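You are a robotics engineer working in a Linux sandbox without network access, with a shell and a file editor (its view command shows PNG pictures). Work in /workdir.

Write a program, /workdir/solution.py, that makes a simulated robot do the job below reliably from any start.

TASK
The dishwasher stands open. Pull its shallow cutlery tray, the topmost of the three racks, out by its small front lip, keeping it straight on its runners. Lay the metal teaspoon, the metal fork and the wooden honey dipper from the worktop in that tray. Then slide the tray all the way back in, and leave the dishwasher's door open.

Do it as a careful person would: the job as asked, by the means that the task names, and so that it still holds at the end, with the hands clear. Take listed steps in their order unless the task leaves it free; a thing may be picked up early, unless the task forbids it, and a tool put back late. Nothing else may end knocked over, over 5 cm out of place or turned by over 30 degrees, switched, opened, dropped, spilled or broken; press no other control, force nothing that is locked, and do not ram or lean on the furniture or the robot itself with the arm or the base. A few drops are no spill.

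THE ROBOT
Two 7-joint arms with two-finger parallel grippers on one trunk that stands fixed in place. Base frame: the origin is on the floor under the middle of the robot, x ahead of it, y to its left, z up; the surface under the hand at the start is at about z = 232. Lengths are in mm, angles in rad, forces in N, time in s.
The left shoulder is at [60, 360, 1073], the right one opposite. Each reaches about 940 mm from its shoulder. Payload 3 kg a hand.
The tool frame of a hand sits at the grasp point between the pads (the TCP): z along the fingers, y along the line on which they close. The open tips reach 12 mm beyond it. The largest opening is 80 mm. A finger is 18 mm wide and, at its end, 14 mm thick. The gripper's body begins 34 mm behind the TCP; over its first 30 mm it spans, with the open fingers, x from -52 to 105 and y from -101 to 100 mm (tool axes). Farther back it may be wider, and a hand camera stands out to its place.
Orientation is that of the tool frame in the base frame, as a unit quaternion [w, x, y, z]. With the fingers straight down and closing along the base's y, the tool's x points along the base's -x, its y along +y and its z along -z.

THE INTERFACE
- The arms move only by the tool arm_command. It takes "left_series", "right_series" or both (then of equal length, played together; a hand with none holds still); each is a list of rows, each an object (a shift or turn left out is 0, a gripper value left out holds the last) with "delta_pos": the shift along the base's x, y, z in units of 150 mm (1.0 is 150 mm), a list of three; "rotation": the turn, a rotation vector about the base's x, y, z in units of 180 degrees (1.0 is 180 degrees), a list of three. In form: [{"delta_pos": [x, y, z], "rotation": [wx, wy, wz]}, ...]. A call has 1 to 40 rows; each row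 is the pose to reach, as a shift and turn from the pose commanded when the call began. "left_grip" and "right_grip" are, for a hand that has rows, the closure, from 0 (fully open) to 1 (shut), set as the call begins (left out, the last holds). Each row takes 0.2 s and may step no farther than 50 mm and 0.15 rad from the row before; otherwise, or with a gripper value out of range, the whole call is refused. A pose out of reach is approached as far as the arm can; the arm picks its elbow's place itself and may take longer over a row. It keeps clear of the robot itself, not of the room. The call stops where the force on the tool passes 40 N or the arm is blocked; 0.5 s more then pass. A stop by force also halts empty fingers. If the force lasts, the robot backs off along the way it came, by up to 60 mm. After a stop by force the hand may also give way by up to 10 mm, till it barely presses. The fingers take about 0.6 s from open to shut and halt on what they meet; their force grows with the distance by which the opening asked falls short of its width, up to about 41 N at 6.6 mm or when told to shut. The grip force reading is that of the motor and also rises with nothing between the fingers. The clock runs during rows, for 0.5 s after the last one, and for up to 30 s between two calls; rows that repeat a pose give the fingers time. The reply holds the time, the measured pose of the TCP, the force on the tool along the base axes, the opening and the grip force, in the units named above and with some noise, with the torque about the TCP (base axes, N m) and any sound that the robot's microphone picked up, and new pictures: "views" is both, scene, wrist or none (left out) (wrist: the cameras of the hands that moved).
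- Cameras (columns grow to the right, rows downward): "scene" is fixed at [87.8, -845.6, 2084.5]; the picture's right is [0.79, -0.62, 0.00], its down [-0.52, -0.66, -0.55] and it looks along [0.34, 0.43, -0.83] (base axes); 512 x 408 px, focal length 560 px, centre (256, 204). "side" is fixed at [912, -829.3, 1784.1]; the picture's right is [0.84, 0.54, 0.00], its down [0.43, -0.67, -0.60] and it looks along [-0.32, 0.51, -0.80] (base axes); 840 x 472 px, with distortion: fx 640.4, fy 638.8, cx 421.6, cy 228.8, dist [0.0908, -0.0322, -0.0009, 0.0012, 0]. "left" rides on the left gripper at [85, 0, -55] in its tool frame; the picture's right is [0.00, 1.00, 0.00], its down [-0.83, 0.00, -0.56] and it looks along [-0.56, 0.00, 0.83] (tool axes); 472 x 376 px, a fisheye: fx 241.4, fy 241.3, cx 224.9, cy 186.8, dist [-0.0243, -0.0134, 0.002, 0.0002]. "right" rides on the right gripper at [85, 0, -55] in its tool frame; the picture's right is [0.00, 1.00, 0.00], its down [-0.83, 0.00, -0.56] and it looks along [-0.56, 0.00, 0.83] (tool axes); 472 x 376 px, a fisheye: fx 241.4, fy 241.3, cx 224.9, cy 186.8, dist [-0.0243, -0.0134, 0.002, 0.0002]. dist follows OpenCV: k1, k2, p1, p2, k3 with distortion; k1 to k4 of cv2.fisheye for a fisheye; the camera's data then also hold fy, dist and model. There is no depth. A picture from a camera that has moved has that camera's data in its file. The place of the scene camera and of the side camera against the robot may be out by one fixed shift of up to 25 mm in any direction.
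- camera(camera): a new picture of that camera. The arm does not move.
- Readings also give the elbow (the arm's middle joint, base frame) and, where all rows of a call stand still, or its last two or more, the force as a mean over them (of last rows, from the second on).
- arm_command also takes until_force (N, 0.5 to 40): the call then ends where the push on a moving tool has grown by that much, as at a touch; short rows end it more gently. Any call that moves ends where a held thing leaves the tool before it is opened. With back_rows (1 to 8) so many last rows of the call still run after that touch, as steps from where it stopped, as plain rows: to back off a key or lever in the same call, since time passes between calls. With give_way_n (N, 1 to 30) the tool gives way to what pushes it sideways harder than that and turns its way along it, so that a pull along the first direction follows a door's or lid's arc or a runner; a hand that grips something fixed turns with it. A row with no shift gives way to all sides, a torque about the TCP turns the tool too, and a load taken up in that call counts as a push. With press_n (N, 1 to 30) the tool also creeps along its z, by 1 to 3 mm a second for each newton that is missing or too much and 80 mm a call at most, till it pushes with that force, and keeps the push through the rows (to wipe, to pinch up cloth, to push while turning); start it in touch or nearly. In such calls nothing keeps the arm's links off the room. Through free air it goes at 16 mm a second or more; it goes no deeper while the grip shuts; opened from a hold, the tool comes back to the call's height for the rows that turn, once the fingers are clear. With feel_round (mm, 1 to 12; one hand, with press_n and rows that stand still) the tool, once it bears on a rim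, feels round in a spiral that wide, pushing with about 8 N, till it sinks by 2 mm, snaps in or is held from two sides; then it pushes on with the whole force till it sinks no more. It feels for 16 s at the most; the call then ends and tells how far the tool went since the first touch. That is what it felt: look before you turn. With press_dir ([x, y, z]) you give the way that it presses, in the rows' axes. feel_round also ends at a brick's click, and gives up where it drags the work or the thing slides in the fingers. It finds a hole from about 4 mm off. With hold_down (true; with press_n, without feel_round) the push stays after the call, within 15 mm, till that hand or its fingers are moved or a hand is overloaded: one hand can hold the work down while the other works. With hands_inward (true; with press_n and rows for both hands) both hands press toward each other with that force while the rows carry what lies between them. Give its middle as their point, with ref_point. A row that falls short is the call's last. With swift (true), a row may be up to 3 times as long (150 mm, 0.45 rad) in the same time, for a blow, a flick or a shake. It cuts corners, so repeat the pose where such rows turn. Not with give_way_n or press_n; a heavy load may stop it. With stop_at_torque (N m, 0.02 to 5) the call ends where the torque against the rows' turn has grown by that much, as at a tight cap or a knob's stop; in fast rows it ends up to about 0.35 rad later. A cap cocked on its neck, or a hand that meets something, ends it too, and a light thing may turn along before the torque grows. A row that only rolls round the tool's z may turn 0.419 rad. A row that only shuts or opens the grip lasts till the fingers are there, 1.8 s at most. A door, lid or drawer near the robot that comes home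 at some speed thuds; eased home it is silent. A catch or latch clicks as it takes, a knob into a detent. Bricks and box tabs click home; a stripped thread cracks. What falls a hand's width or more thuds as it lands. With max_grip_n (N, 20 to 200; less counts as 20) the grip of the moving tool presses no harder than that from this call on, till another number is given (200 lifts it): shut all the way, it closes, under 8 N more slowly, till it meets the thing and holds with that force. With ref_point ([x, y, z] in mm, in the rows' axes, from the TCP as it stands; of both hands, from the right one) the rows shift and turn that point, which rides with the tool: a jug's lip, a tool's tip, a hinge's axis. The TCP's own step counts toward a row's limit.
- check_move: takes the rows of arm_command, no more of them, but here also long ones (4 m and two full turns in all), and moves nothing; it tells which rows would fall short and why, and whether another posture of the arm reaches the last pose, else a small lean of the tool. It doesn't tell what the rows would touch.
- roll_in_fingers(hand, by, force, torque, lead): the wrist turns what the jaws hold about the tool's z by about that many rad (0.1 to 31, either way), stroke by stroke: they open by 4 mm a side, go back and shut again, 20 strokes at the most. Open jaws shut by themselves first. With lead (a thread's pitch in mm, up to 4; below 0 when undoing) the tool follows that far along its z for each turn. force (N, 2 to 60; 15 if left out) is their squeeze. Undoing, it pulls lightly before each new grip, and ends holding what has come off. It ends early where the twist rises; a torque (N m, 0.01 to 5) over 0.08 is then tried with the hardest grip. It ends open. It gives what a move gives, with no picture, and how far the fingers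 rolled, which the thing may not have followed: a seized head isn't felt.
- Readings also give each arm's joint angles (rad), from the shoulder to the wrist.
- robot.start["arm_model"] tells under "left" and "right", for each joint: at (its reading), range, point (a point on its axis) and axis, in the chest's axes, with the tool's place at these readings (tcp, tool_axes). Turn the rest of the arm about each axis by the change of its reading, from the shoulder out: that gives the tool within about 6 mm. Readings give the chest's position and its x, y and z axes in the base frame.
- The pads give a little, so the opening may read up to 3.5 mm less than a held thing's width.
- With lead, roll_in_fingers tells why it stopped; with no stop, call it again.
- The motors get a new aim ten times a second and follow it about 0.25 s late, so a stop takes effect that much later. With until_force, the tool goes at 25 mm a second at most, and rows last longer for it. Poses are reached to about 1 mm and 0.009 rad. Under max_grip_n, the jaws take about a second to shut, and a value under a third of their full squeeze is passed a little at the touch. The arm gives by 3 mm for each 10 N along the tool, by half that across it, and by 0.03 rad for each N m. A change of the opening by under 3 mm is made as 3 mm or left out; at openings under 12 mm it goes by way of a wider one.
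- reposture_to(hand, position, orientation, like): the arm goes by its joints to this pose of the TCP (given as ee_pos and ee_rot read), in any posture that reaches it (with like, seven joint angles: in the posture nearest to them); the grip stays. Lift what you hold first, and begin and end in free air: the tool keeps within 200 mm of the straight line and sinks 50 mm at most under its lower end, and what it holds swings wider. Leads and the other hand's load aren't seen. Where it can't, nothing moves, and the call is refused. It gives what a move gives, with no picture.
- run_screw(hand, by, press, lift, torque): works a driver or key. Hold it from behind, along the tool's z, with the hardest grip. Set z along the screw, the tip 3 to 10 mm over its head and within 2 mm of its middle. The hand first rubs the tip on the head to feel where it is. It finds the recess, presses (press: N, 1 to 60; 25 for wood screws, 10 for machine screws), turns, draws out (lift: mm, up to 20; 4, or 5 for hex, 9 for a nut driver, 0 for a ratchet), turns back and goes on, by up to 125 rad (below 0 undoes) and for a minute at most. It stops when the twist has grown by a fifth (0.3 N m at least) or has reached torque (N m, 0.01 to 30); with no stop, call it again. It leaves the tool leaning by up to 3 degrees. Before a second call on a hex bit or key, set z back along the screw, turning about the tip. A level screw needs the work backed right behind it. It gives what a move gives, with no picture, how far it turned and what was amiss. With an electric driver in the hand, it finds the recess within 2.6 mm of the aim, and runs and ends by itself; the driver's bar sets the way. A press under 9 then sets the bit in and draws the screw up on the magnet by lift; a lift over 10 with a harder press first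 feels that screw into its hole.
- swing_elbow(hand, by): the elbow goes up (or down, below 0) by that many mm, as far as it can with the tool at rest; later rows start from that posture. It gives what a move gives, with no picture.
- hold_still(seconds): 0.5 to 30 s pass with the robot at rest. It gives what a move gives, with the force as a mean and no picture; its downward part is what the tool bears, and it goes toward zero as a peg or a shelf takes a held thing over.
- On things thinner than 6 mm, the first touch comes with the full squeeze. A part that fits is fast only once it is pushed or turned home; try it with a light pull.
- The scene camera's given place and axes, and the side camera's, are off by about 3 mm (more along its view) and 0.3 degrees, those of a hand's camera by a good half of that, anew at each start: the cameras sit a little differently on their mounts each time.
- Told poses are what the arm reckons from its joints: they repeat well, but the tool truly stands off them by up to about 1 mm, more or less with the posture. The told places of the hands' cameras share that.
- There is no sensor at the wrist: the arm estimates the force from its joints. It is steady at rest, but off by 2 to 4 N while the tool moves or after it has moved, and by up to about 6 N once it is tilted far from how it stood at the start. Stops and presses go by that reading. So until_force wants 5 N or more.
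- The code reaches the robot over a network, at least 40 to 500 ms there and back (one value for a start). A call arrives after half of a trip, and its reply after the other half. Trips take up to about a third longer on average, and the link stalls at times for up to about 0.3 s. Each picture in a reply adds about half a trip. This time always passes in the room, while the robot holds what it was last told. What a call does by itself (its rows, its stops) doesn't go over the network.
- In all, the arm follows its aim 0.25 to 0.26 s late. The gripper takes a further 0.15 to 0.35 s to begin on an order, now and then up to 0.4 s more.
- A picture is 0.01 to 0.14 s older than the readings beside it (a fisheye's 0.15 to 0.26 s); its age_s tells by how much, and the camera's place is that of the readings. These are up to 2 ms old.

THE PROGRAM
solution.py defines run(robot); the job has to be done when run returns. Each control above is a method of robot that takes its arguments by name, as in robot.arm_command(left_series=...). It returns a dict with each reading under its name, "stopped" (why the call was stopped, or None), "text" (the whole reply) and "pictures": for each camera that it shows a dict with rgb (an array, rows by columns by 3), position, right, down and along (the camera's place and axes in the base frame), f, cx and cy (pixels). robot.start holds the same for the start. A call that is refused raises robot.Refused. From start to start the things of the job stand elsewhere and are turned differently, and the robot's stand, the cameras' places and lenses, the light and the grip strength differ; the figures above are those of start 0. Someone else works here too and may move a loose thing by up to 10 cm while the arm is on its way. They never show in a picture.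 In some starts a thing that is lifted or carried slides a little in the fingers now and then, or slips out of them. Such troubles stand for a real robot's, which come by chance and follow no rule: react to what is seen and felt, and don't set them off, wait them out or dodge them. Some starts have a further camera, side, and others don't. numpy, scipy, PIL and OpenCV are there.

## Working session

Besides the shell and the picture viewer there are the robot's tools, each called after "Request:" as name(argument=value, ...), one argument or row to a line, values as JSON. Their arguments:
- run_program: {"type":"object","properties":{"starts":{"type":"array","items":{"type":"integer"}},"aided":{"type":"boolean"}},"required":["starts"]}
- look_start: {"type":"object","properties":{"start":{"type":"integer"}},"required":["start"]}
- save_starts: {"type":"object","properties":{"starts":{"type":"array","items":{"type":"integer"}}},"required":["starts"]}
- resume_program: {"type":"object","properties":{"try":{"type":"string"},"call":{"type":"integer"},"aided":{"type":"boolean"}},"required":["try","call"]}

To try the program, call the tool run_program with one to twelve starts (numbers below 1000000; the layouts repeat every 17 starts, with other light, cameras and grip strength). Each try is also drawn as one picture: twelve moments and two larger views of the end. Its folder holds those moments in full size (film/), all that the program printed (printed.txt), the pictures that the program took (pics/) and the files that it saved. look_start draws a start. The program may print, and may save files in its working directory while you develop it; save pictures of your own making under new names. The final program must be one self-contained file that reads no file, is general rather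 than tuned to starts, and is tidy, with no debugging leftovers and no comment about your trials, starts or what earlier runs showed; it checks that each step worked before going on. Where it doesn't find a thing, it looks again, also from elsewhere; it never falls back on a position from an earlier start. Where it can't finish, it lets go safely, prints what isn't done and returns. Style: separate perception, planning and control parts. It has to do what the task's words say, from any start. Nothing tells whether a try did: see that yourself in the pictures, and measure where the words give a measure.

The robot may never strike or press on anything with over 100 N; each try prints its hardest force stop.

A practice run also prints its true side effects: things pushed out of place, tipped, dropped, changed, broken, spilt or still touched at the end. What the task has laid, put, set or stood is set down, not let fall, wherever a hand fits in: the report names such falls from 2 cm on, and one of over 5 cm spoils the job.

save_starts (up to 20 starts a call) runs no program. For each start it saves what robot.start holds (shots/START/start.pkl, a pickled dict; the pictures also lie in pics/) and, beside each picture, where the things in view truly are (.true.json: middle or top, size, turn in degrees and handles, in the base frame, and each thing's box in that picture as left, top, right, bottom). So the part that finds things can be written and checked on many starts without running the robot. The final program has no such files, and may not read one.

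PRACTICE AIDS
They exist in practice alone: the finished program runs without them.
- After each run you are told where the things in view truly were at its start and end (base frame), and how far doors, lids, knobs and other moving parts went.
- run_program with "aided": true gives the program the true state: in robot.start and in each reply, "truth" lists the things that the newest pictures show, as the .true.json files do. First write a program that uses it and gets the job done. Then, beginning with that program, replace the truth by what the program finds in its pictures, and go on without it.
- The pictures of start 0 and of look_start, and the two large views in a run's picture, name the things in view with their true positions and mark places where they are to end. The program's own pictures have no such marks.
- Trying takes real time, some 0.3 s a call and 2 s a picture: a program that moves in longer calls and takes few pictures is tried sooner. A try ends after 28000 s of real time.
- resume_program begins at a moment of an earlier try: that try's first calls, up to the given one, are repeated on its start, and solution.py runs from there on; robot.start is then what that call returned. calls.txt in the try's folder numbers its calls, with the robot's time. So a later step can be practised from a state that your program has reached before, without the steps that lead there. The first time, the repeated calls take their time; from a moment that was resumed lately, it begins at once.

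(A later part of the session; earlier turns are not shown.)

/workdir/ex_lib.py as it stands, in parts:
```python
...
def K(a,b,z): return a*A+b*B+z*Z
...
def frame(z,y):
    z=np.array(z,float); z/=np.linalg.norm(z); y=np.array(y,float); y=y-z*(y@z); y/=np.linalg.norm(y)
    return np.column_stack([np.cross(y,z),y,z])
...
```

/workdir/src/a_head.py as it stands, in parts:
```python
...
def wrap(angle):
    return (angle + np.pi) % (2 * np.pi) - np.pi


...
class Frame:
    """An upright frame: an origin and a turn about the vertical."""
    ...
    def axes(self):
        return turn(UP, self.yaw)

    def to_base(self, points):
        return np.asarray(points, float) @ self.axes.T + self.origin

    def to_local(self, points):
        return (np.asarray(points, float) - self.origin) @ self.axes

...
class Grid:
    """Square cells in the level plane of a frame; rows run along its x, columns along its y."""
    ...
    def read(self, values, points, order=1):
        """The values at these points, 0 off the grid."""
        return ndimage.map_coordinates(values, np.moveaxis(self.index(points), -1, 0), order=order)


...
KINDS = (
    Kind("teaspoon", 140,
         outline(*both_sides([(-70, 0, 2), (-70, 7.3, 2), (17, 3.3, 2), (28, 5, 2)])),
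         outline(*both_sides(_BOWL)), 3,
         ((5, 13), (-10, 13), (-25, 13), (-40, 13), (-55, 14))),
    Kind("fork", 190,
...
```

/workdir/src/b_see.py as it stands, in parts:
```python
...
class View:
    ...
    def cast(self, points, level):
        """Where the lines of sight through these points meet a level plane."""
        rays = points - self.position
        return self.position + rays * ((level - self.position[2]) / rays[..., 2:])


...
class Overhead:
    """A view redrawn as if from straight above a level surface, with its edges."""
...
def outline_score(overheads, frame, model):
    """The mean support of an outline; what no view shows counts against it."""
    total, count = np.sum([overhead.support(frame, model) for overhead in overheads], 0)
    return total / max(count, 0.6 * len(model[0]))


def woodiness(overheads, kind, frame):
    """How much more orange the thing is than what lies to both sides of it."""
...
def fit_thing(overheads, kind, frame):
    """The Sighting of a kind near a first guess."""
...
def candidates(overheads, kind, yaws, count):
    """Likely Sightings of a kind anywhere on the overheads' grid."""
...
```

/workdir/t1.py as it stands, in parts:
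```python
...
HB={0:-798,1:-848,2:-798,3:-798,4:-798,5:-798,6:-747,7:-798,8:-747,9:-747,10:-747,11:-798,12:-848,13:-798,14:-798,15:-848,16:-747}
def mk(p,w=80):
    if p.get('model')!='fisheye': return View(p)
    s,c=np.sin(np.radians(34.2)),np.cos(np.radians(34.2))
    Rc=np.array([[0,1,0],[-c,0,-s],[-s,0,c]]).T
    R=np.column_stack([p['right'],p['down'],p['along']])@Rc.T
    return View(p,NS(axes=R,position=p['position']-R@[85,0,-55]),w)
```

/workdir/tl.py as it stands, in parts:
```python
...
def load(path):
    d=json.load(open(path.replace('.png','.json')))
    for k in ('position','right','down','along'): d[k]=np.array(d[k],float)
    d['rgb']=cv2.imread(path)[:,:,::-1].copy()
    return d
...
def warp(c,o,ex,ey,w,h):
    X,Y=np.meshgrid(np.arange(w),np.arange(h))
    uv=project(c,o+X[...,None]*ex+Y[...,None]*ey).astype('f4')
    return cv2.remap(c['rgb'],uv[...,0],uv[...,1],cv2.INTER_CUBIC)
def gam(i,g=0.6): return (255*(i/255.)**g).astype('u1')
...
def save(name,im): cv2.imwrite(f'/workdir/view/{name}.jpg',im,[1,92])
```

```bash
cd /workdir; cat src/b_see.py; cat tl.py; cat t1.py
```

```text
# ================================================================================ perception

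class View:
    """A picture with its camera. A hand's own body and fingers are masked out of it."""

    def __init__(self, picture, tool=None, opening=FULL_OPENING):
        self.position = np.array(picture["position"], float)
        self.axes = np.column_stack([picture["right"], picture["down"], picture["along"]])
        self.focal = np.array([picture["f"], picture.get("fy", picture["f"])], np.float32)
        self.centre = np.array([picture["cx"], picture["cy"]], np.float32)
        self.dist = [float(k) for k in picture.get("dist", np.zeros(5))]
        self.fisheye = picture.get("model") == "fisheye"
        self.colour = np.log(picture["rgb"].astype(np.float32) + 16)
        self.usable = self._usable(tool, opening)

    def _usable(self, tool, opening):
        height, width = self.colour.shape[:2]
        mask = np.zeros((height, width), np.uint8)
        mask[2:-2, 2:-2] = 1
        if self.fisheye:
            rows, columns = np.indices(mask.shape)
            mask[np.hypot(columns - width / 2, rows - height / 2) > 0.51 * width] = 0
        if tool is not None:
            def pixels(points):
                return self.project(np.array(points) @ tool.axes.T + tool.position).astype(np.int32)
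            for side in (-1, 1):
                finger = [(x, side * (opening / 2 + y), z) for x in (-12, 12) for y, z in
                          ((-2, 14), (16, 14), (29, -18), (29, -34), (-2, -34))]
                cv2.fillConvexPoly(mask, cv2.convexHull(pixels(finger)), 0)
            body = pixels([(22, y, -33) for y in np.linspace(-110, 110, 23)])
            body = body[np.argsort(body[:, 0])]
            cv2.fillPoly(mask, [np.vstack([body, [[width, 2 * height], [0, 2 * height]]])], 0)
        return mask

    def project(self, points):
        local = ((points - self.position) @ self.axes).astype(np.float32)
        flat, depth = local[..., :2], local[..., 2]
        radius = np.hypot(flat[..., 0], flat[..., 1]) + 1e-6
        if self.fisheye:
            angle = np.minimum(np.arctan2(radius, depth), 1.5)
            k1, k2, k3, k4 = self.dist
            t = angle ** 2
            scale = angle * (1 + t * (k1 + t * (k2 + t * (k3 + t * k4)))) / radius
        else:
            depth = np.maximum(depth, 1.0)
            t = np.minimum((radius / depth) ** 2, 1.0)
            scale = (1 + t * (self.dist[0] + t * self.dist[1])) / depth
        return self.centre + self.focal * flat * scale[..., None]

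    def sample(self, points, image=None):
        """The picture's log colours at a 2-D array of points, and where they are to be had."""
        pixels = self.project(points)
        values = cv2.remap(self.colour if image is None else image, pixels, None, cv2.INTER_LINEAR,
                           borderMode=cv2.BORDER_REPLICATE)
        return values, cv2.remap(self.usable, pixels, None, cv2.INTER_NEAREST) > 0

    def cast(self, points, level):
        """Where the lines of sight through these points meet a level plane."""
        rays = points - self.position
        return self.position + rays * ((level - self.position[2]) / rays[..., 2:])


def gradient(image, sigma):
    """The image's slope per cell as complex numbers: rows real, columns imaginary."""
    smooth = cv2.GaussianBlur(image, (0, 0), sigma)
    return (cv2.Sobel(smooth, cv2.CV_32F, 0, 1) + 1j * cv2.Sobel(smooth, cv2.CV_32F, 1, 0)) / 8


def ridges(field, floor, span):
    """Scales an edge field so that the crest of any clear edge is near 1, whatever its contrast."""
    strongest = cv2.GaussianBlur(cv2.dilate(np.abs(field), np.ones((span, span))), (0, 0), 1)
    return field / (strongest + floor)


def best_placements(field, grid, model, yaws, harmonic, count):
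    """The best (score, Frame) for an outline on an edge field, found by correlation.

    The field's phase is the edge's direction times the harmonic: 1 tells light from dark, 2 not.
    """
    points, normals = model
    shape = [fft.next_fast_len(n) for n in field.shape]
    spectrum = fft.fft2(field.astype(np.complex64), shape)
    best, best_yaw = np.full(shape, -np.inf, np.float32), np.zeros(shape, np.float32)
    for yaw in yaws:
        cells = np.rint(points @ turn(UP, yaw).T / grid.cell).astype(int)
        stencil = np.zeros(shape, np.complex64)
        np.add.at(stencil, (cells[:, 0] % shape[0], cells[:, 1] % shape[1]),
                  np.exp(1j * harmonic * (normals + yaw)) / len(points))
        score = fft.ifft2(spectrum * np.conj(fft.fft2(stencil))).real
        best_yaw[score > best] = yaw
        best = np.maximum(best, score)
    peaks = np.argwhere(best == ndimage.maximum_filter(best, 11))
    peaks = peaks[np.argsort(-best[tuple(peaks.T)])[:count]]
    return [(best[r, c], Frame(grid.point(r, c), grid.frame.yaw + best_yaw[r, c])) for r, c in peaks]


def climb(score, steps):
    """Maximises score(x) from x = 0; the steps give the scale of each parameter."""
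    steps = np.array(steps)
    simplex = np.vstack([np.zeros(len(steps)), np.eye(len(steps))])
    result = optimize.minimize(lambda x: -score(x * steps), simplex[0], method="Nelder-Mead",
                               options=dict(initial_simplex=simplex, xatol=0.05, fatol=1e-3))
    return result.x * steps, -result.fun


# ---- the dishwasher

def spot_dishwasher(views):
    """Rough Frames for the dishwasher from views of its top, the best borne out first."""
    grid = Grid(Frame(UP * (OPENING_HEIGHT + 10), 0.0), (0, 1500), (-1300, 700), 5.0)
    found = []
    for view in views:
        colour, seen = view.sample(grid.points())
        field = ridges(gradient(colour.mean(-1), 1.2), 0.03, 7) * seen
        found.append(best_placements(field, grid, LID, np.radians(np.arange(-90, 135, 1.5)), 1, 4))

    def votes(frame):
        return sum(max((score for score, other in placements if abs(other.yaw - frame.yaw) < 0.1
                        and np.linalg.norm(other.origin - frame.origin) < 60), default=0)
                   for placements in found)
    frames = [frame for placements in found for score, frame in placements if score > 0.25]
    return [frame.moved(z=-10) for frame in sorted(frames, key=votes, reverse=True)]


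def fit_dishwasher(views, frame):
    """Refines the dishwasher's Frame on views from in front of it. Returns (score, Frame)."""
    points, normals = RIM
    dark_side = np.where(points[:, 2:] == 0, -UP, -np.array([heading(n) for n in normals]))
    greys = [cv2.GaussianBlur(view.colour.mean(-1), (0, 0), 0.8) for view in views]

    def contrast(candidate, span):
        pairs = candidate.to_base([points - dark_side * span, points + dark_side * span])
        total = count = 0
        for view, grey in zip(views, greys):
            values, seen = view.sample(pairs, grey)
            seen = seen.all(0) & ((points[:, 2] == 0) | (view.position[2] > frame.origin[2] + 80))
            total += np.tanh((values[0] - values[1])[seen] / 0.5).sum()
            count += seen.sum()
        return total / max(count, len(points) / 2)

    for span in (12, 6, 3, 2):
        shift, score = climb(lambda x: contrast(frame.moved(*x), span),
                             span * np.array([0.5, 0.5, 0.5, 0.002]))
        frame = frame.moved(*shift)
    return score, frame


# ---- cutlery

@dataclass(frozen=True)
class Sighting:
    kind: Kind
    frame: Frame
    score: float

    def spine(self):
        x = np.linspace(-0.5, 0.5, 21) * self.kind.length
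        return self.frame.to_base(np.column_stack([x, 0 * x, 0 * x]))

    def gap_to(self, points):
        return np.linalg.norm(self.spine()[:, None, :2] - points[:, :2], axis=-1).min(1)


class Overhead:
    """A view redrawn as if from straight above a level surface, with its edges."""

    def __init__(self, view, grid):
        self.view, self.grid = view, grid
        self.colour, seen = view.sample(grid.points())
        self.seen = cv2.erode(seen.astype(np.float32), np.ones((5, 5)))
        tensor = (gradient(self.colour, 1.0) ** 2).mean(-1)
        self.edges = ridges(tensor, 0.02 ** 2, 7) * self.seen
        self.warmth = cv2.GaussianBlur(self.colour[..., 0] - self.colour[..., 2], (0, 0), 1.5)

    def read(self, values, points):
        return self.grid.read(values, self.view.cast(points, self.grid.frame.origin[2]))

    def support(self, frame, model):
        """How well edges bear out the outline, summed over its points, and how many are in view."""
        points, normals = frame.to_base(model[0]), model[1] + frame.yaw - self.grid.frame.yaw
        edges = self.read(self.edges, points) * np.exp(-2j * normals)
        return edges.real.sum(), self.read(self.seen, points).sum()


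def outline_score(overheads, frame, model):
    """The mean support of an outline; what no view shows counts against it."""
    total, count = np.sum([overhead.support(frame, model) for overhead in overheads], 0)
    return total / max(count, 0.6 * len(model[0]))


def woodiness(overheads, kind, frame):
    """How much more orange the thing is than what lies to both sides of it."""
    x = np.linspace(-0.4, 0.4, 15) * kind.length
    lines = frame.to_base([[(u, y, kind.height) for u in x] for y in (0, -22, 22)])
    excess = []
    for overhead in overheads:
        warmth, seen = overhead.read(overhead.warmth, lines), overhead.read(overhead.seen, lines)
        excess += list((warmth[0] - warmth[1:].max(0))[seen.min(0) > 0.9])
    return np.median(excess) if excess else 0.0


def fit_thing(overheads, kind, frame):
    """The Sighting of a kind near a first guess."""
    whole = tuple(np.concatenate(pair) for pair in zip(kind.handle, kind.head))
    shift, _ = climb(lambda x: outline_score(overheads, frame.moved(x[0], x[1], 0, x[2]), whole),
                     (4.0, 1.0, 0.015))
    frame = frame.moved(shift[0], shift[1], 0, shift[2])
    handle, head = (outline_score(overheads, frame, part) for part in (kind.handle, kind.head))
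    end = -kind.length / 2
    beyond = outline(*both_sides([(end - 30, 5, kind.height), (end - 6, 5, kind.height)]))
    overrun = max(0.0, outline_score(overheads, frame, beyond))
    wood = np.clip(woodiness(overheads, kind, frame) / 0.2, 0, 1)
    material = 0.4 + 0.6 * (wood if kind.wooden else 1 - wood)
    return Sighting(kind, frame, np.sqrt(max(handle, 0) * max(head, 0)) * material - 0.3 * overrun)


def candidates(overheads, kind, yaws, count):
    """Likely Sightings of a kind anywhere on the overheads' grid."""
    grid = replace(overheads[0].grid, cell=2.0)
    points = grid.points() + UP * kind.height
    edges = seen = 0
    for overhead in overheads:
        edges = edges + overhead.read(ndimage.gaussian_filter(overhead.edges, 0.8), points)
        seen = seen + overhead.read(overhead.seen, points)
    whole = tuple(np.concatenate(pair) for pair in zip(kind.handle, kind.head))
    placements = best_placements(edges / np.maximum(seen, 1), grid, whole, yaws, 2, count)
    return [fit_thing(overheads, kind, frame) for _, frame in placements]


import pickle, numpy as np, cv2, json, glob, os
A=np.array([1,1,0.])/2**.5; B=np.array([-1,1,0.])/2**.5; Z=np.array([0,0,1.])
def K(a,b,z): return a*A+b*B+z*Z
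def toK(p): p=np.asarray(p,float); return np.array([p@A,p@B,p@Z]).T
def load(path):
    d=json.load(open(path.replace('.png','.json')))
    for k in ('position','right','down','along'): d[k]=np.array(d[k],float)
    d['rgb']=cv2.imread(path)[:,:,::-1].copy()
    return d
def shot(s): return pickle.load(open(f'/workdir/shots/{s}/start.pkl','rb'))
def project(c,P):
    d=np.asarray(P,float)-c['position']
    x,y,z=d@c['right'],d@c['down'],d@c['along']
    m=c.get('model')
    if m=='fisheye':
        r=np.hypot(x,y)+1e-9; t=np.arctan2(r,z); k=c['dist']; t2=t*t
        td=t*(1+t2*(k[0]+t2*(k[1]+t2*(k[2]+t2*k[3]))))
        x,y=x/r*td,y/r*td
        x=np.where(t>1.35,1e3,x)
    else:
        zz=np.maximum(z,1e-3); x,y=x/zz,y/zz
        if m=='radial':
            k1,k2,p1,p2,k3=c['dist']; r2=np.minimum(x*x+y*y,1.5); g=1+r2*(k1+r2*(k2+r2*k3))
            x,y=x*g+2*p1*x*y+p2*(r2+2*x*x), y*g+p1*(r2+2*y*y)+2*p2*x*y
    return np.stack([c['cx']+c['f']*x,c['cy']+c.get('fy',c['f'])*y],-1)
def ray(c,uv):
    uv=np.asarray(uv,float)
    x=(uv[...,0]-c['cx'])/c['f']; y=(uv[...,1]-c['cy'])/c.get('fy',c['f']); m=c.get('model')
    if m=='fisheye':
        td=np.hypot(x,y)+1e-9; t=td.copy(); k=c['dist']
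        for _ in range(20):
            t2=t*t; t=td/(1+t2*(k[0]+t2*(k[1]+t2*(k[2]+t2*k[3]))))
        x,y,z=x/td*np.sin(t),y/td*np.sin(t),np.cos(t)
    else:
        if m=='radial':
            k1,k2,p1,p2,k3=c['dist']; x0,y0=x,y
            for _ in range(20):
                r2=x*x+y*y; g=1+r2*(k1+r2*(k2+r2*k3))
                x,y=(x0-2*p1*x*y-p2*(r2+2*x*x))/g,(y0-p1*(r2+2*y*y)-2*p2*x*y)/g
        z=np.ones_like(x)
    d=x[...,None]*c['right']+y[...,None]*c['down']+z[...,None]*c['along']
    return d/np.linalg.norm(d,axis=-1,keepdims=True)
def warp(c,o,ex,ey,w,h):
    X,Y=np.meshgrid(np.arange(w),np.arange(h))
    uv=project(c,o+X[...,None]*ex+Y[...,None]*ey).astype('f4')
    return cv2.remap(c['rgb'],uv[...,0],uv[...,1],cv2.INTER_CUBIC)
def gam(i,g=0.6): return (255*(i/255.)**g).astype('u1')
def top(c,z,a0,a1,b0,b1,res=1.,grid=100,g=0.7):
    """rows: a decreasing, columns: b decreasing"""
    w,h=int((b1-b0)/res),int((a1-a0)/res)
    im=gam(warp(c,K(a1,b1,z),-B*res,-A*res,w,h),g)[:,:,::-1].copy()
    if grid:
        for a in range(int(np.ceil(a0/grid))*grid,int(a1),grid):
            y=int((a1-a)/res); cv2.putText(im,str(a),(0,y),0,.4,(0,255,255))
            for b in range(int(np.ceil(b0/grid))*grid,int(b1),grid):
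                cv2.drawMarker(im,(int((b1-b)/res),y),(0,255,0),cv2.MARKER_CROSS,5)
        for b in range(int(np.ceil(b0/grid))*grid,int(b1),grid):
            cv2.putText(im,str(b),(int((b1-b)/res),10),0,.4,(0,255,255))
    return im
def front(c,a,z0,z1,b0,b1,res=1.,grid=50,g=0.6):
    w,h=int((b1-b0)/res),int((z1-z0)/res)
    im=gam(warp(c,K(a,b1,z1),-B*res,-Z*res,w,h),g)[:,:,::-1].copy()
    if grid:
        for z in range(int(np.ceil(z0/grid))*grid,int(z1),grid):
            y=int((z1-z)/res); cv2.putText(im,str(z),(0,y),0,.4,(0,255,255))
            for b in range(int(np.ceil(b0/grid))*grid,int(b1),grid):
                cv2.drawMarker(im,(int((b1-b)/res),y),(0,255,0),cv2.MARKER_CROSS,5)
        for b in range(int(np.ceil(b0/grid))*grid,int(b1),grid):
            cv2.putText(im,str(b),(int((b1-b)/res),10),0,.4,(0,255,255))
    return im
def tri(obs):
    M=np.zeros((3,3)); v=np.zeros(3)
    for c,uv in obs:
        d=ray(c,np.array([uv]))[0]; P=np.eye(3)-np.outer(d,d); M+=P; v+=P@c['position']
    return np.linalg.solve(M,v)
def grid(ims,n):
    h=max(i.shape[0] for i in ims); w=max(i.shape[1] for i in ims)
    ims=[cv2.copyMakeBorder(i,0,h-i.shape[0],0,w-i.shape[1],0) for i in ims]
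    while len(ims)%n: ims.append(ims[0]*0)
    return np.vstack([np.hstack(ims[r:r+n]) for r in range(0,len(ims),n)])
def save(name,im): cv2.imwrite(f'/workdir/view/{name}.jpg',im,[1,92])
import sys,time; from tl import *
from types import SimpleNamespace as NS
exec(open('src/a_head.py').read()+open('src/b_see.py').read())
np.set_printoptions(precision=2,suppress=True,linewidth=170)
HB={0:-798,1:-848,2:-798,3:-798,4:-798,5:-798,6:-747,7:-798,8:-747,9:-747,10:-747,11:-798,12:-848,13:-798,14:-798,15:-848,16:-747}
def mk(p,w=80):
    if p.get('model')!='fisheye': return View(p)
    s,c=np.sin(np.radians(34.2)),np.cos(np.radians(34.2))
    Rc=np.array([[0,1,0],[-c,0,-s],[-s,0,c]]).T
    R=np.column_stack([p['right'],p['down'],p['along']])@Rc.T
    return View(p,NS(axes=R,position=p['position']-R@[85,0,-55]),w)
```

```bash
cd /workdir; cat ex_lib.py; cat kin.py; cat ex7.py
```

```text
import numpy as np
from scipy.spatial.transform import Rotation as Rot
np.set_printoptions(precision=2,suppress=True,linewidth=170)
A=np.array([1,1,0.])/2**.5; B=np.array([-1,1,0.])/2**.5; Z=np.array([0,0,1.])
def K(a,b,z): return a*A+b*B+z*Z
def toK(p): p=np.asarray(p,float); return np.array([p@A,p@B,p@Z]).T
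def frame(z,y):
    z=np.array(z,float); z/=np.linalg.norm(z); y=np.array(y,float); y=y-z*(y@z); y/=np.linalg.norm(y)
    return np.column_stack([np.cross(y,z),y,z])
def quat(R):
    x,y,z,w=Rot.from_matrix(R).as_quat(); return [w,x,y,z]
class Bot:
    def __init__(s,robot): s.r=robot; s.last=robot.start
    def pose(s,h):
        w,x,y,z=s.last[h+'_ee_rot']; return np.array(s.last[h+'_ee_pos']),Rot.from_quat([x,y,z,w]).as_matrix()
    def show(s,h,tag=''):
        l=s.last; p,R=s.pose(h)
        print(tag,h,'t',l['t'],'p',toK(p),'z',toK(R[:,2]),'F',toK(l[h+'_ft_force']),'T',toK(l[h+'_ft_torque']),'w',l[h+'_width'],'gf',l[h+'_finger_force'],'q',np.array(l[h+'_joint angles']),'stop',(l['stopped'] or '')[14:70])
        for ln in l['text'].split('\n'):
            if not ln.startswith(('left_','right_','t:','chest','pictures','stopped')) and 'joints allow' not in ln: print('    |',ln[:300])
    def move(s,h,p,R=None,step=40,turn=0.12,grip=None,tag='',hold=0,**kw):
        p0,R0=s.pose(h); R=R0 if R is None else R
        d=np.array(p)-p0; w=Rot.from_matrix(R@R0.T).as_rotvec()
        n=int(max(1,np.ceil(np.linalg.norm(d)/step),np.ceil(np.linalg.norm(w)/turn))); n=min(n,40-hold)
        rows=[dict(delta_pos=list(d*i/n/150),rotation=list(w*i/n/np.pi)) for i in range(1,n+1)]
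        rows+=[rows[-1]]*hold
        kw[h+'_series']=rows
        if grip is not None: kw[h+'_grip']=grip
        s.last=s.r.arm_command(**kw); s.show(h,tag); return s.last
    def grip(s,h,g,**kw):
        kw[h+'_series']=[{}]; kw[h+'_grip']=g
        s.last=s.r.arm_command(**kw); s.show(h,'grip'); return s.last
    def post(s,h,p,R,like=None):
        kw=dict(hand=h,position=list(p),orientation=quat(R))
        if like is not None: kw['like']=list(like)
        s.last=s.r.reposture_to(**kw); s.show(h,'post'); return s.last
    def pic(s,c):
        r=s.r.camera(camera=c); return r['pictures'][c]
import numpy as np
from scipy.spatial.transform import Rotation as Rot
def rotv(v): return Rot.from_rotvec(v).as_matrix()
def axrot(a,t):
    Kx=np.array([[0,-a[2],a[1]],[a[2],0,-a[0]],[-a[1],a[0],0]])
    return np.eye(3)+np.sin(t)*Kx+(1-np.cos(t))*Kx@Kx
class Kin:
    def __init__(s,start,hand):
        m=start['arm_model'][hand]; C=np.array(start['chest axes']).T; o=np.array(start['chest position'])
        s.q0=np.array(m['at']); s.rng=np.array(m['range']); s.pt=np.array(m['point'])@C.T+o
        s.ax=np.array(m['axis'])@C.T; s.ax/=np.linalg.norm(s.ax,axis=1)[:,None]
        s.tcp=C@np.array(m['tcp'])+o; s.R0=C@np.array(m['tool_axes']).T
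    def fk(s,q):
        R=np.eye(3); t=np.zeros(3); P=[];Ax=[]
        for i in range(7):
            P.append(R@s.pt[i]+t); Ax.append(R@s.ax[i])
            Ri=axrot(s.ax[i],q[i]-s.q0[i]); t=R@(s.pt[i]-Ri@s.pt[i])+t; R=R@Ri
        return R@s.tcp+t,R@s.R0,np.array(P),np.array(Ax)
    def ik(s,p,R,q,margin=0.08,it=80):
        q=np.array(q,float); lo,hi=s.rng[:,0]+margin,s.rng[:,1]-margin
        for _ in range(it):
            pp,RR,P,Ax=s.fk(q)
            e=np.r_[(p-pp)/300,Rot.from_matrix(R@RR.T).as_rotvec()]
            if np.linalg.norm(e)<1e-3: return q
            J=np.vstack([np.cross(Ax,pp-P).T/300,Ax.T])
            d=J.T@np.linalg.solve(J@J.T+1e-3*np.eye(6),e)
            stuck=((q<=lo)&(d<0))|((q>=hi)&(d>0))
            if stuck.any():
                J[:,stuck]=0; d=J.T@np.linalg.solve(J@J.T+1e-3*np.eye(6),e)
            q=np.clip(q+d*min(1,0.4/np.abs(d).max()),lo,hi)
        return None
def frame(z,y):
    z=np.array(z,float); z/=np.linalg.norm(z); y=np.array(y,float); y=y-z*(y@z); y/=np.linalg.norm(y)
    return np.column_stack([np.cross(y,z),y,z])
def run(robot):
    b=Bot(robot); h='left'; b.show=lambda *a:None
    b.move('right',K(50,-700,1100))
    Rz=lambda t: Rot.from_rotvec([0,0,t]).as_matrix(); D0=frame(-Z,[0,1,0])
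    def tr(n): return [t for t in robot.camera(camera='left')['truth'] if t['name']==n][0]
    b.move(h,K(600,-350,1050),frame(-Z,B))
    for n,off,th,ro in (('table fork',5,15,0),('table fork',5,30,0),('table fork',5,0,7),('table fork',5,0,13),('table fork',45,0,13),('table fork',80,25,0),('table fork',-60,0,0),('teaspoon',10,15,0),('teaspoon',10,25,0),('teaspoon',10,0,7),('teaspoon',10,10,12)):
        for k in range(2):
            t=tr(n); c=np.array(t['centre']); yaw=np.radians(t['yaw']); d=np.array([np.cos(yaw),np.sin(yaw),0])
            g=(yaw+np.pi/2)%np.pi-np.pi/2
            R=Rz(g)@D0@Rot.from_rotvec([0,-np.radians(th),0]).as_matrix()@Rot.from_rotvec([np.radians(ro),0,0]).as_matrix()
            tip=c+d*off; tip[2]=897
            p=tip-R[:,2]*12+Z*(9*np.sin(np.radians(th))+28*np.sin(np.radians(ro)))
            if k==0: b.move(h,p+Z*50,R)
            b.move(h,p+Z*6,R,grip=1-(28 if off<40 else 38)/80,hold=1)
        b.move(h,p-Z*8,R,until_force=6,step=1.5)
        q,_=b.pose(h)
        if ro: 
            b.grip(h,1-(19 if off<40 else 30)/80); b.move(h,q-Z*5,R,until_force=6,step=1.); q,_=b.pose(h)
        b.grip(h,1); w0=b.last['left_width']
        r=b.move(h,q+Z*25,R,step=15); t1=tr(n)
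        b.move(h,q+Z*25+B*40,R); r=b.move(h,q+Z*25,R); t2=tr(n)
        print(n,off,th,ro,'z',toK(R[:,2]),'touch',round(q[2]-p[2],1),'w',w0,r['left_width'],'z/tilt',t1['centre'][2],t1['tilt'],t2['centre'][2],t2['tilt'],r['stopped'])
        b.move(h,q+Z*4,R)
        b.move(h,q-Z*4,R,until_force=6,step=1.5)
        b.grip(h,.55)
        b.move(h,q+Z*60,R)
```

View /workdir/start0/pics/000_side.png

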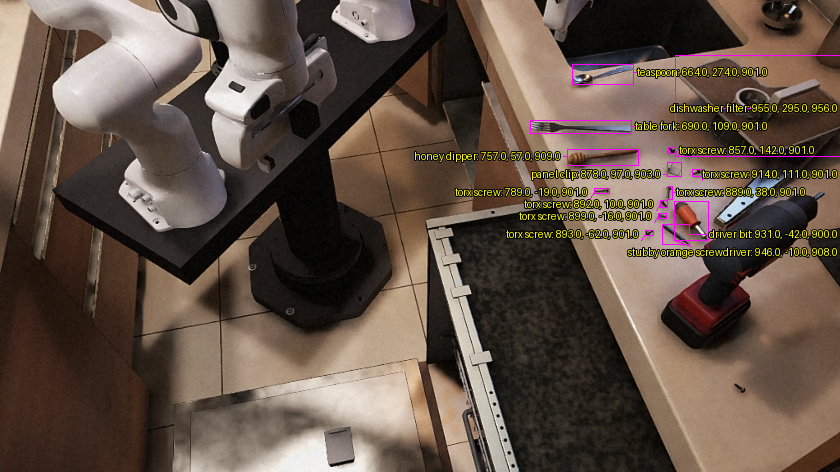

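```bash
cd /workdir; ls runs/008_start17 runs/008_start17/pics runs/007_start13/pics runs/003_start2/pics runs/004_start2/pics shots/3 shots/3/pics; cat shots/3/pics/*left*.true.json | head -c 2500; cat ex6.py; cat ex5.py
```

```text
runs/003_start2/pics:
000_left.json
000_left.png
000_right.json
000_right.png
000_scene.json
000_scene.png
000_side.json
000_side.png
003_right.json
003_right.png
006_right.json
006_right.png
007_scene.json
007_scene.png
008_side.json
008_side.png
010_right.json
010_right.png
012_right.json
012_right.png
014_right.json
014_right.png
017_right.json
017_right.png
018_side.json
018_side.png

runs/004_start2/pics:
000_left.json
000_left.png
000_right.json
000_right.png
000_scene.json
000_scene.png
000_side.json
000_side.png
006_right.json
006_right.png
014_right.json
014_right.png
015_side.json
015_side.png
017_right.json
017_right.png
026_right.json
026_right.png
027_side.json
027_side.png
028_scene.json
028_scene.png
032_right.json
032_right.png
035_right.json
035_right.png
037_right.json
037_right.png
039_right.json
039_right.png
040_side.json
040_side.png
041_scene.json
041_scene.png

runs/007_start13/pics:
000_left.json
000_left.png
000_right.json
000_right.png
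000_scene.json
000_scene.png
000_side.json
000_side.png
003_left.json
003_left.png
006_left.json
006_left.png
013_left.json
013_left.png
014_side.json
014_side.png
023_left.json
023_left.png
025_left.json
025_left.png
032_left.json
032_left.png
033_side.json
033_side.png
042_left.json
042_left.png
044_left.json
044_left.png
051_left.json
051_left.png
052_side.json
052_side.png

runs/008_start17:
calls.txt
film
film.png
log.json
pics
printed.txt
solution.py

runs/008_start17/pics:
000_left.json
000_left.png
000_right.json
000_right.png
000_scene.json
000_scene.png
000_side.json
000_side.png
002_right.json
002_right.png
005_right.json
005_right.png
007_right.json
007_right.png
011_left.json
011_left.png
014_left.json
014_left.png
016_left.json
016_left.png

shots/3:
pics
start.pkl

shots/3/pics:
000_left.json
000_left.png
000_left.true.json
000_right.json
000_right.png
000_right.true.json
000_scene.json
000_scene.png
000_scene.true.json
000_side.json
000_side.png
000_side.true.json
{"time_s": 0.0, "things": [{"name": "teaspoon", "centre": [719.0, 72.0, 901.0], "size": [140.0, 28.0, 8.0], "yaw": 62.0, "tilt": 0, "foot_top_z": [897.0, 905.0], "box": [180, 120, 260, 166]}, {"name": "table fork", "centre": [706.0, 194.0, 901.0], "size": [190.0, 25.0, 8.0], "yaw": -133.0, "tilt": 0, "foot_top_z": [897.0, 905.0], "box": [251, 92, 330, 174]}, {"name": "honey dipper", "centre": [672.0, 249.0, 909.0], "size": [140.0, 24.0, 24.0], "yaw": -117.0, "tilt": 0, "foot_top_z": [897.0, 921.0], "box": [298, 97, 360, 142]}, {"name": "torx screw", "centre": [789.0, -19.0, 901.0], "size": [25.0, 8.0, 8.0], "yaw": 34.0, "tilt": 0, "foot_top_z": [897.0, 905.0]}, {"name": "torx screw", "centre": [857.0, 142.0, 901.0], "size": [15.0, 8.0, 8.0], "yaw": -35.0, "tilt": 0, "foot_top_z": [897.0, 905.0]},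 {"name": "panel clip", "centre": [878.0, 97.0, 903.0], "size": [22.0, 18.0, 13.0], "yaw": 5.0, "tilt": 0, "foot_top_z": [897.0, 910.0], "box": [229, 214, 238, 223]}, {"name": "torx screw", "centre": [889.0, 38.0, 901.0], "size": [25.0, 8.0, 8.0], "yaw": 106.0, "tilt": 0, "foot_top_z": [897.0, 905.0]}, {"name": "torx screw", "centre": [885.0, 146.0, 901.0], "size": [15.0, 8.0, 8.0], "yaw": 12.0, "tilt": 0, "foot_top_z": [897.0, 905.0]}, {"name": "torx screw", "centre": [892.0, 10.0, 901.0], "size": [15.0, 8.0, 8.0], "yaw": 153.0, "tilt": 0, "foot_top_z": [897.0, 905.0]}, {"name": "torx screw", "centre": [899.0, -16.0, 901.0], "size": [15.0, 8.0, 8.0], "yaw": -160.0, "tilt": 0, "foot_top_z": [897.0, 905.0]}, {"name": "torx screw", "centre": [914.0, 111.0, 901.0], "size": [15.0, 8.0, 8.0], "yaw": 59.0, "tilt": 0, "foot_top_z": [897.0, 905.0]}, {"name": "torx screw", "centre": [893.0, -62.0, 901.0], "size": [15.0, 8.0, 8.0], "yaw": -113.0, "tilt": 0, "foot_top_z": [897.0, 905.0]}, {"name": "stubby orange screwdriver", "centre": [946.0, -10.0, 908.0], "size": [81.0, 22.0, 22.0], "yaw": -37.0, "tilt": 0, "foot_top_z": [897.0, 919.0], "box": [174, 230, 198, 253]}, {"name": "driver bit", "centre": [931.0, -42.0, 900.0], "size": [50.0, 6.0, 6.0], "yaw": -17.0, "tilt": 0, "foot_top_z": [897.0, 903.0], "box": [165, 227, 172, 244]}, {"name": "dishwasher filter", "centre": [955.0, 295.0, 956.0], "size": [240.0, 205.0, 119.0], "yaw": -33.0, "tilt": 0, "foot_top_z": [897.0, 1016.0], "handles": [[995.0, 272.0, 1010.0]], "box": [258, 203, 370, 305]}, {"name": "drill chuck", "centre": [1049.0, -91.0, 1097.0], "moves": "turns", "axis": [0.37, 0.93, 0.0], "pivot": [1043.0, -106.0, 10import json
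def run(robot):
    b=Bot(robot); b.show=lambda *a:None
    D=frame(-Z,B); log={}
    def pic(h,tag):
        r=robot.camera(camera=h)
        for t in r['truth']: log.setdefault(tag,[]).append(t)
    b.move('right',K(150,-760,1050),D,hold=1); pic('right','d1')
    b.move('right',K(320,-760,1000),D,hold=1); pic('right','d2')
    b.move('right',K(420,-580,1110),D,hold=1); pic('right','w0')
    b.move('right',K(100,-700,1100),D,hold=1)
    b.move('left',K(600,-250,1110),D,hold=1); pic('left','w1')
    b.move('left',K(600,-440,1110),D,hold=1); pic('left','w2')
    b.move('left',K(740,-360,1110),D,hold=1); pic('left','w3')
    json.dump(log,open('log.json','w'))
import json
def run(robot):
    b=Bot(robot); h='left'
    T={t['name']:t for t in robot.start['truth']}
    b.move('right',K(50,-700,1100))
    Rz=lambda t: Rot.from_rotvec([0,0,t]).as_matrix(); D0=frame(-Z,[0,1,0])
    for n,off in (('teaspoon',-5),('table fork',0),('honey dipper',10)):
        t=T[n]; c=np.array(t['centre']); yaw=np.radians(t['yaw']); d=np.array([np.cos(yaw),np.sin(yaw),0])
        g=(yaw+np.pi/2)%np.pi-np.pi/2
        R=Rz(g)@D0; x=R[:,0]
        p=c+d*off; p[2]=909
        b.move(h,p+Z*110-x*60,R); b.pic(h)
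        b.move(h,p+Z*60,R); b.pic(h)
        b.move(h,p+Z*12,R,grip=.55,hold=2)
        b.move(h,p-Z*4,R,until_force=6,step=1.5,tag='touch')
        q,_=b.pose(h)
        b.move(h,q+Z*.5,R); b.grip(h,1)
        r=b.move(h,q+Z*40,R,step=15,tag='lift'); b.pic(h)
        print([t for t in b.r.camera(camera='side')['truth'] if t['name']==n])
        b.move(h,q+Z*6,R)
        b.move(h,q-Z*4,R,until_force=6,step=1.5,tag='touch')
        b.grip(h,.55)
        b.move(h,q+Z*80,R,grip=None); b.grip(h,0)
```

```bash
cd /workdir; cat > t4.py <<'EOF'
exec(open('t1.py').read())
NAMES={'teaspoon':'teaspoon','fork':'table fork','honey dipper':'honey dipper'}
def truth(s): 
    T={}
    for f in glob.glob(f'shots/{s%17}/pics/*.true.json'):
        for t in json.load(open(f))['things']: T[t['name']]=t
    return T
if __name__=='__main__':
  for s in (17,18,23,24,32):
    t0=time.time()
    hb=HB[s%17]; T=truth(s)
    views=[mk(load(f'runs/008_start{s}/pics/{n}.png')) for n in ('011_left','014_left','016_left')]
    grid=Grid(Frame(K(240,hb,897),np.pi/4),(220,800),(0,760),1.0)
    ov=[Overhead(v,grid) for v in views]
    for kind in KINDS:
        t=T[NAMES[kind.name]]
        c=sorted(candidates(ov,kind,np.radians(np.arange(0,360,3)),8),key=lambda x:-x.score)
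        print(s,kind.name,[(round(x.score,2),tuple(np.round(Frame(np.array(t['centre']),np.radians(t['yaw'])).to_local(x.frame.origin)[:2],1)),round(np.degrees(wrap(x.frame.yaw-np.radians(t['yaw']))),1)) for x in c[:3]].__repr__().replace('np.float64',''))
    print(time.time()-t0)
EOF
python t4.py
```

```text
17 teaspoon [((0.32), ((-319.0), (-114.1)), (-102.5)), ((0.27), ((2.5), (-0.6)), (1.0)), ((0.24), ((-244.2), (322.4)), (-25.4))]
17 fork [((0.44), ((3.0), (2.0)), (0.1)), ((0.3), ((-459.8), (211.6)), (13.7)), ((0.29), ((-278.2), (-369.4)), (94.1))]
17 honey dipper [((0.22), ((3.5), (-0.1)), (1.8)), ((0.11), ((-191.7), (170.4)), (23.2)), ((0.11), ((-351.4), (-374.3)), (74.7))]
1.2391242980957031Traceback (most recent call last):
  File "/workdir/t4.py", line 12, in <module>
    views=[mk(load(f'runs/008_start{s}/pics/{n}.png')) for n in ('011_left','014_left','016_left')]
              ~~~~^^^^^^^^^^^^^^^^^^^^^^^^^^^^^^^^^^^
  File "/workdir/tl.py", line 6, in load
    d=json.load(open(path.replace('.png','.json')))
                ~~~~^^^^^^^^^^^^^^^^^^^^^^^^^^^^^^
FileNotFoundError: [Errno 2] No such file or directory: 'runs/008_start18/pics/011_left.json'
```

```bash
cd /workdir; ls runs/008_start18/pics | tr '\n' ' '; cat runs/008_start18/calls.txt | cut -c1-120; python - <<'EOF'
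exec(open('t1.py').read())
import glob
ims=[]
for s in (17,):
    hb=HB[s%17]
    for f in sorted(glob.glob(f'runs/008_start{s}/pics/*_left.png'))[1:]:
        v=mk(load(f)); grid=Grid(Frame(K(240,hb,897),np.pi/4),(220,700),(50,700),1.0)
        o=Overhead(v,grid)
        im=np.clip(np.exp(o.colour)-16,0,255).astype('u1')[::-1,::-1,::-1]
        e=np.clip(np.abs(o.edges)*255,0,255).astype('u1')[::-1,::-1]
        ims+= [gam(im),cv2.cvtColor(e,cv2.COLOR_GRAY2BGR)]
import tl
save('a',tl.grid(ims,2))
EOF
```

```text
000_left.json 000_left.png 000_right.json 000_right.png 000_scene.json 000_scene.png 000_side.json 000_side.png 002_right.json 002_right.png 004_right.json 004_right.png 007_right.json 007_right.png 010_left.json 010_left.png 013_left.json 013_left.png 015_left.json 015_left.png 1 2.2 s arm_command
2 2.2 s camera
3 4.0 s arm_command
4 4.1 s camera
5 6.0 s arm_command
6 6.1 s camera
7 8.8 s arm_command
8 11.0 s arm_command
9 11.1 s camera
10 13.0 s arm_command
11 13.0 s camera
12 14.8 s arm_command
13 14.9 s camera
```

View /workdir/view/a.jpg

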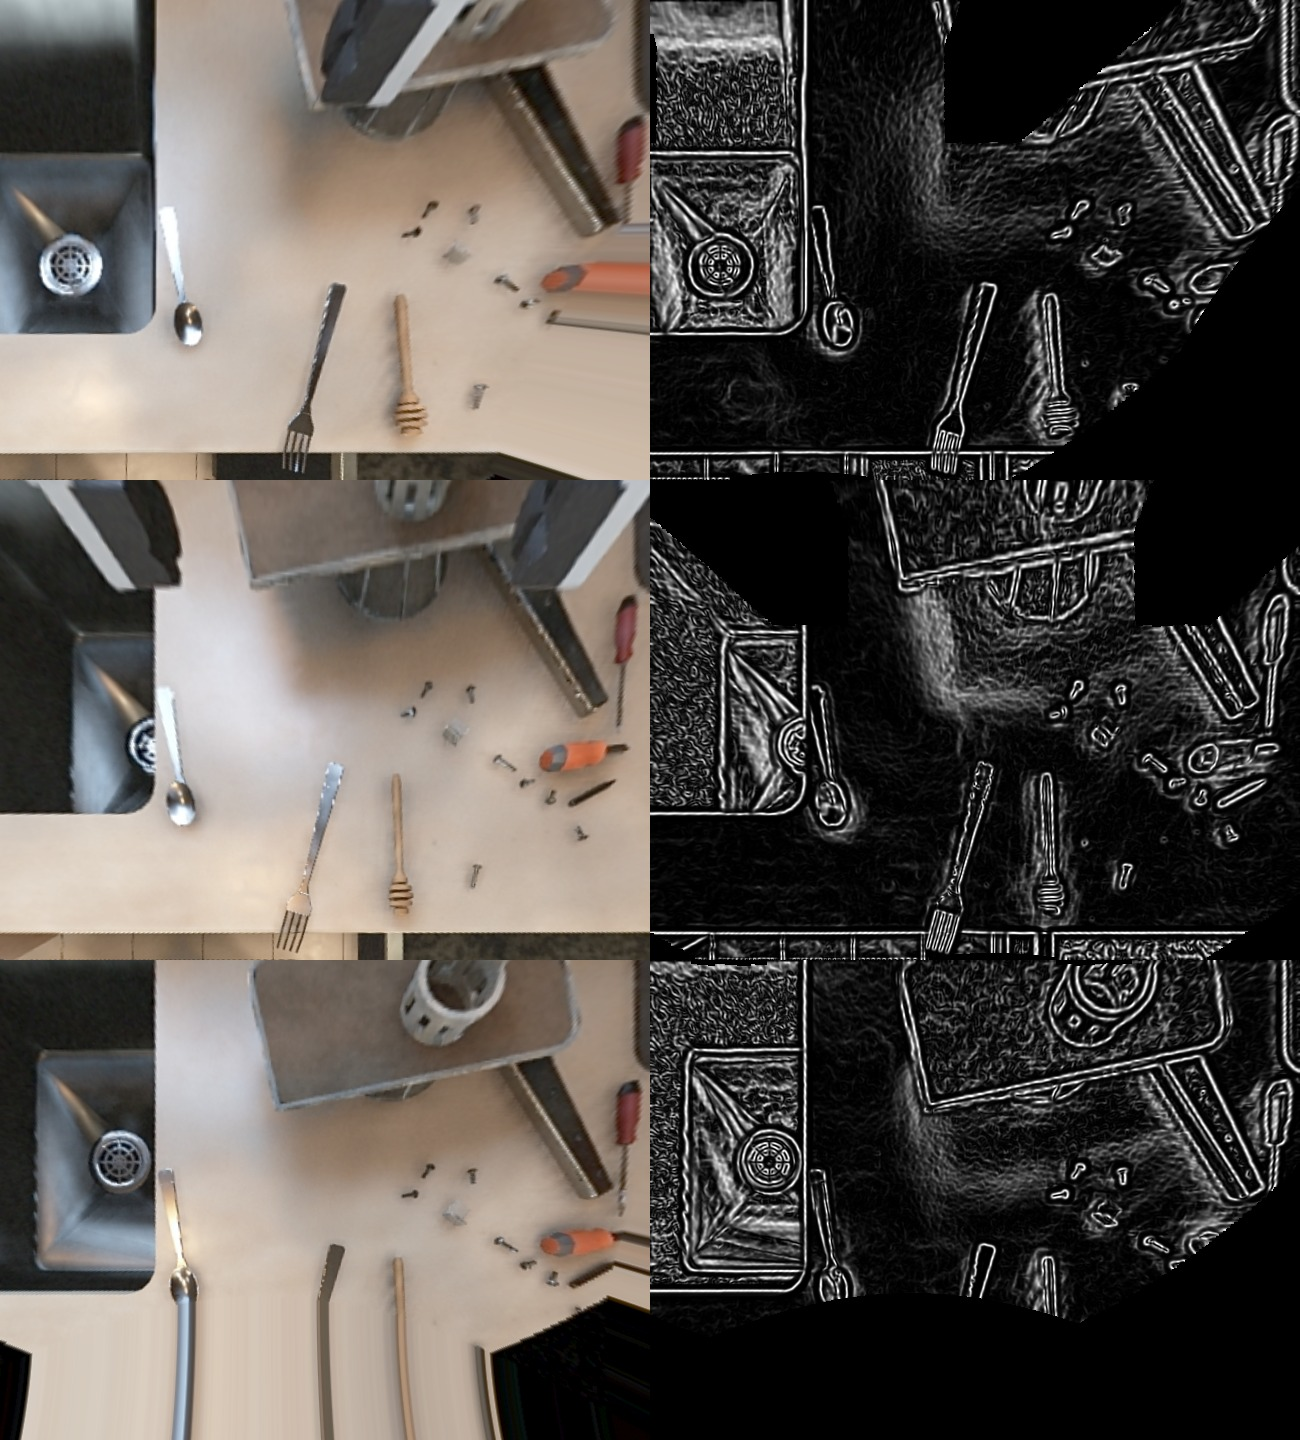

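```bash
cd /workdir; cat > t5.py <<'EOF'
exec(open('t4.py').read().split("if __name__")[0])
import tl
ims=[]
for s in (17,18,23,24,32):
    T=truth(s); fs=sorted(glob.glob(f'runs/008_start{s}/pics/*_left.png'))[1:]
    for kind in KINDS:
        t=T[NAMES[kind.name]]; c=np.array(t['centre']); 
        f=min(fs[:2],key=lambda f:np.linalg.norm(load(f)['position']+A*80-c))
        p=load(f); v=mk(p)
        fr=Frame(np.array([c[0],c[1],897]),np.radians(t['yaw']))
        o=Overhead(v,Grid(fr,(-130,130),(-50,50),1.0))
        sg=fit_thing([o],kind,fr); fr=sg.frame
        im=gam(warp(p,fr.at(-110,22,kind.height),fr.axes[:,0]/2.3,-fr.axes[:,1]/2.3,506,101))[:,:,::-1].copy()
        im2=im.copy()
        for part in (kind.handle,kind.head):
            q=fr.to_local(v.cast(fr.to_base(part[0]),897+kind.height))
            for x,y,_ in q: cv2.circle(im2,(int((x+110)*2.3),int((22-y)*2.3)),1,(0,255,0),-1)
        cv2.putText(im2,'%.2f %.2f %.2f w%.2f'%(sg.score,outline_score([o],fr,kind.handle),outline_score([o],fr,kind.head),woodiness([o],kind,fr)),(0,12),0,.45,(255,0,0))
        ims.append(np.vstack([im,im2]))
save('a',tl.grid(ims,3))
EOF
python t5.py
```

```text
(no output)
```

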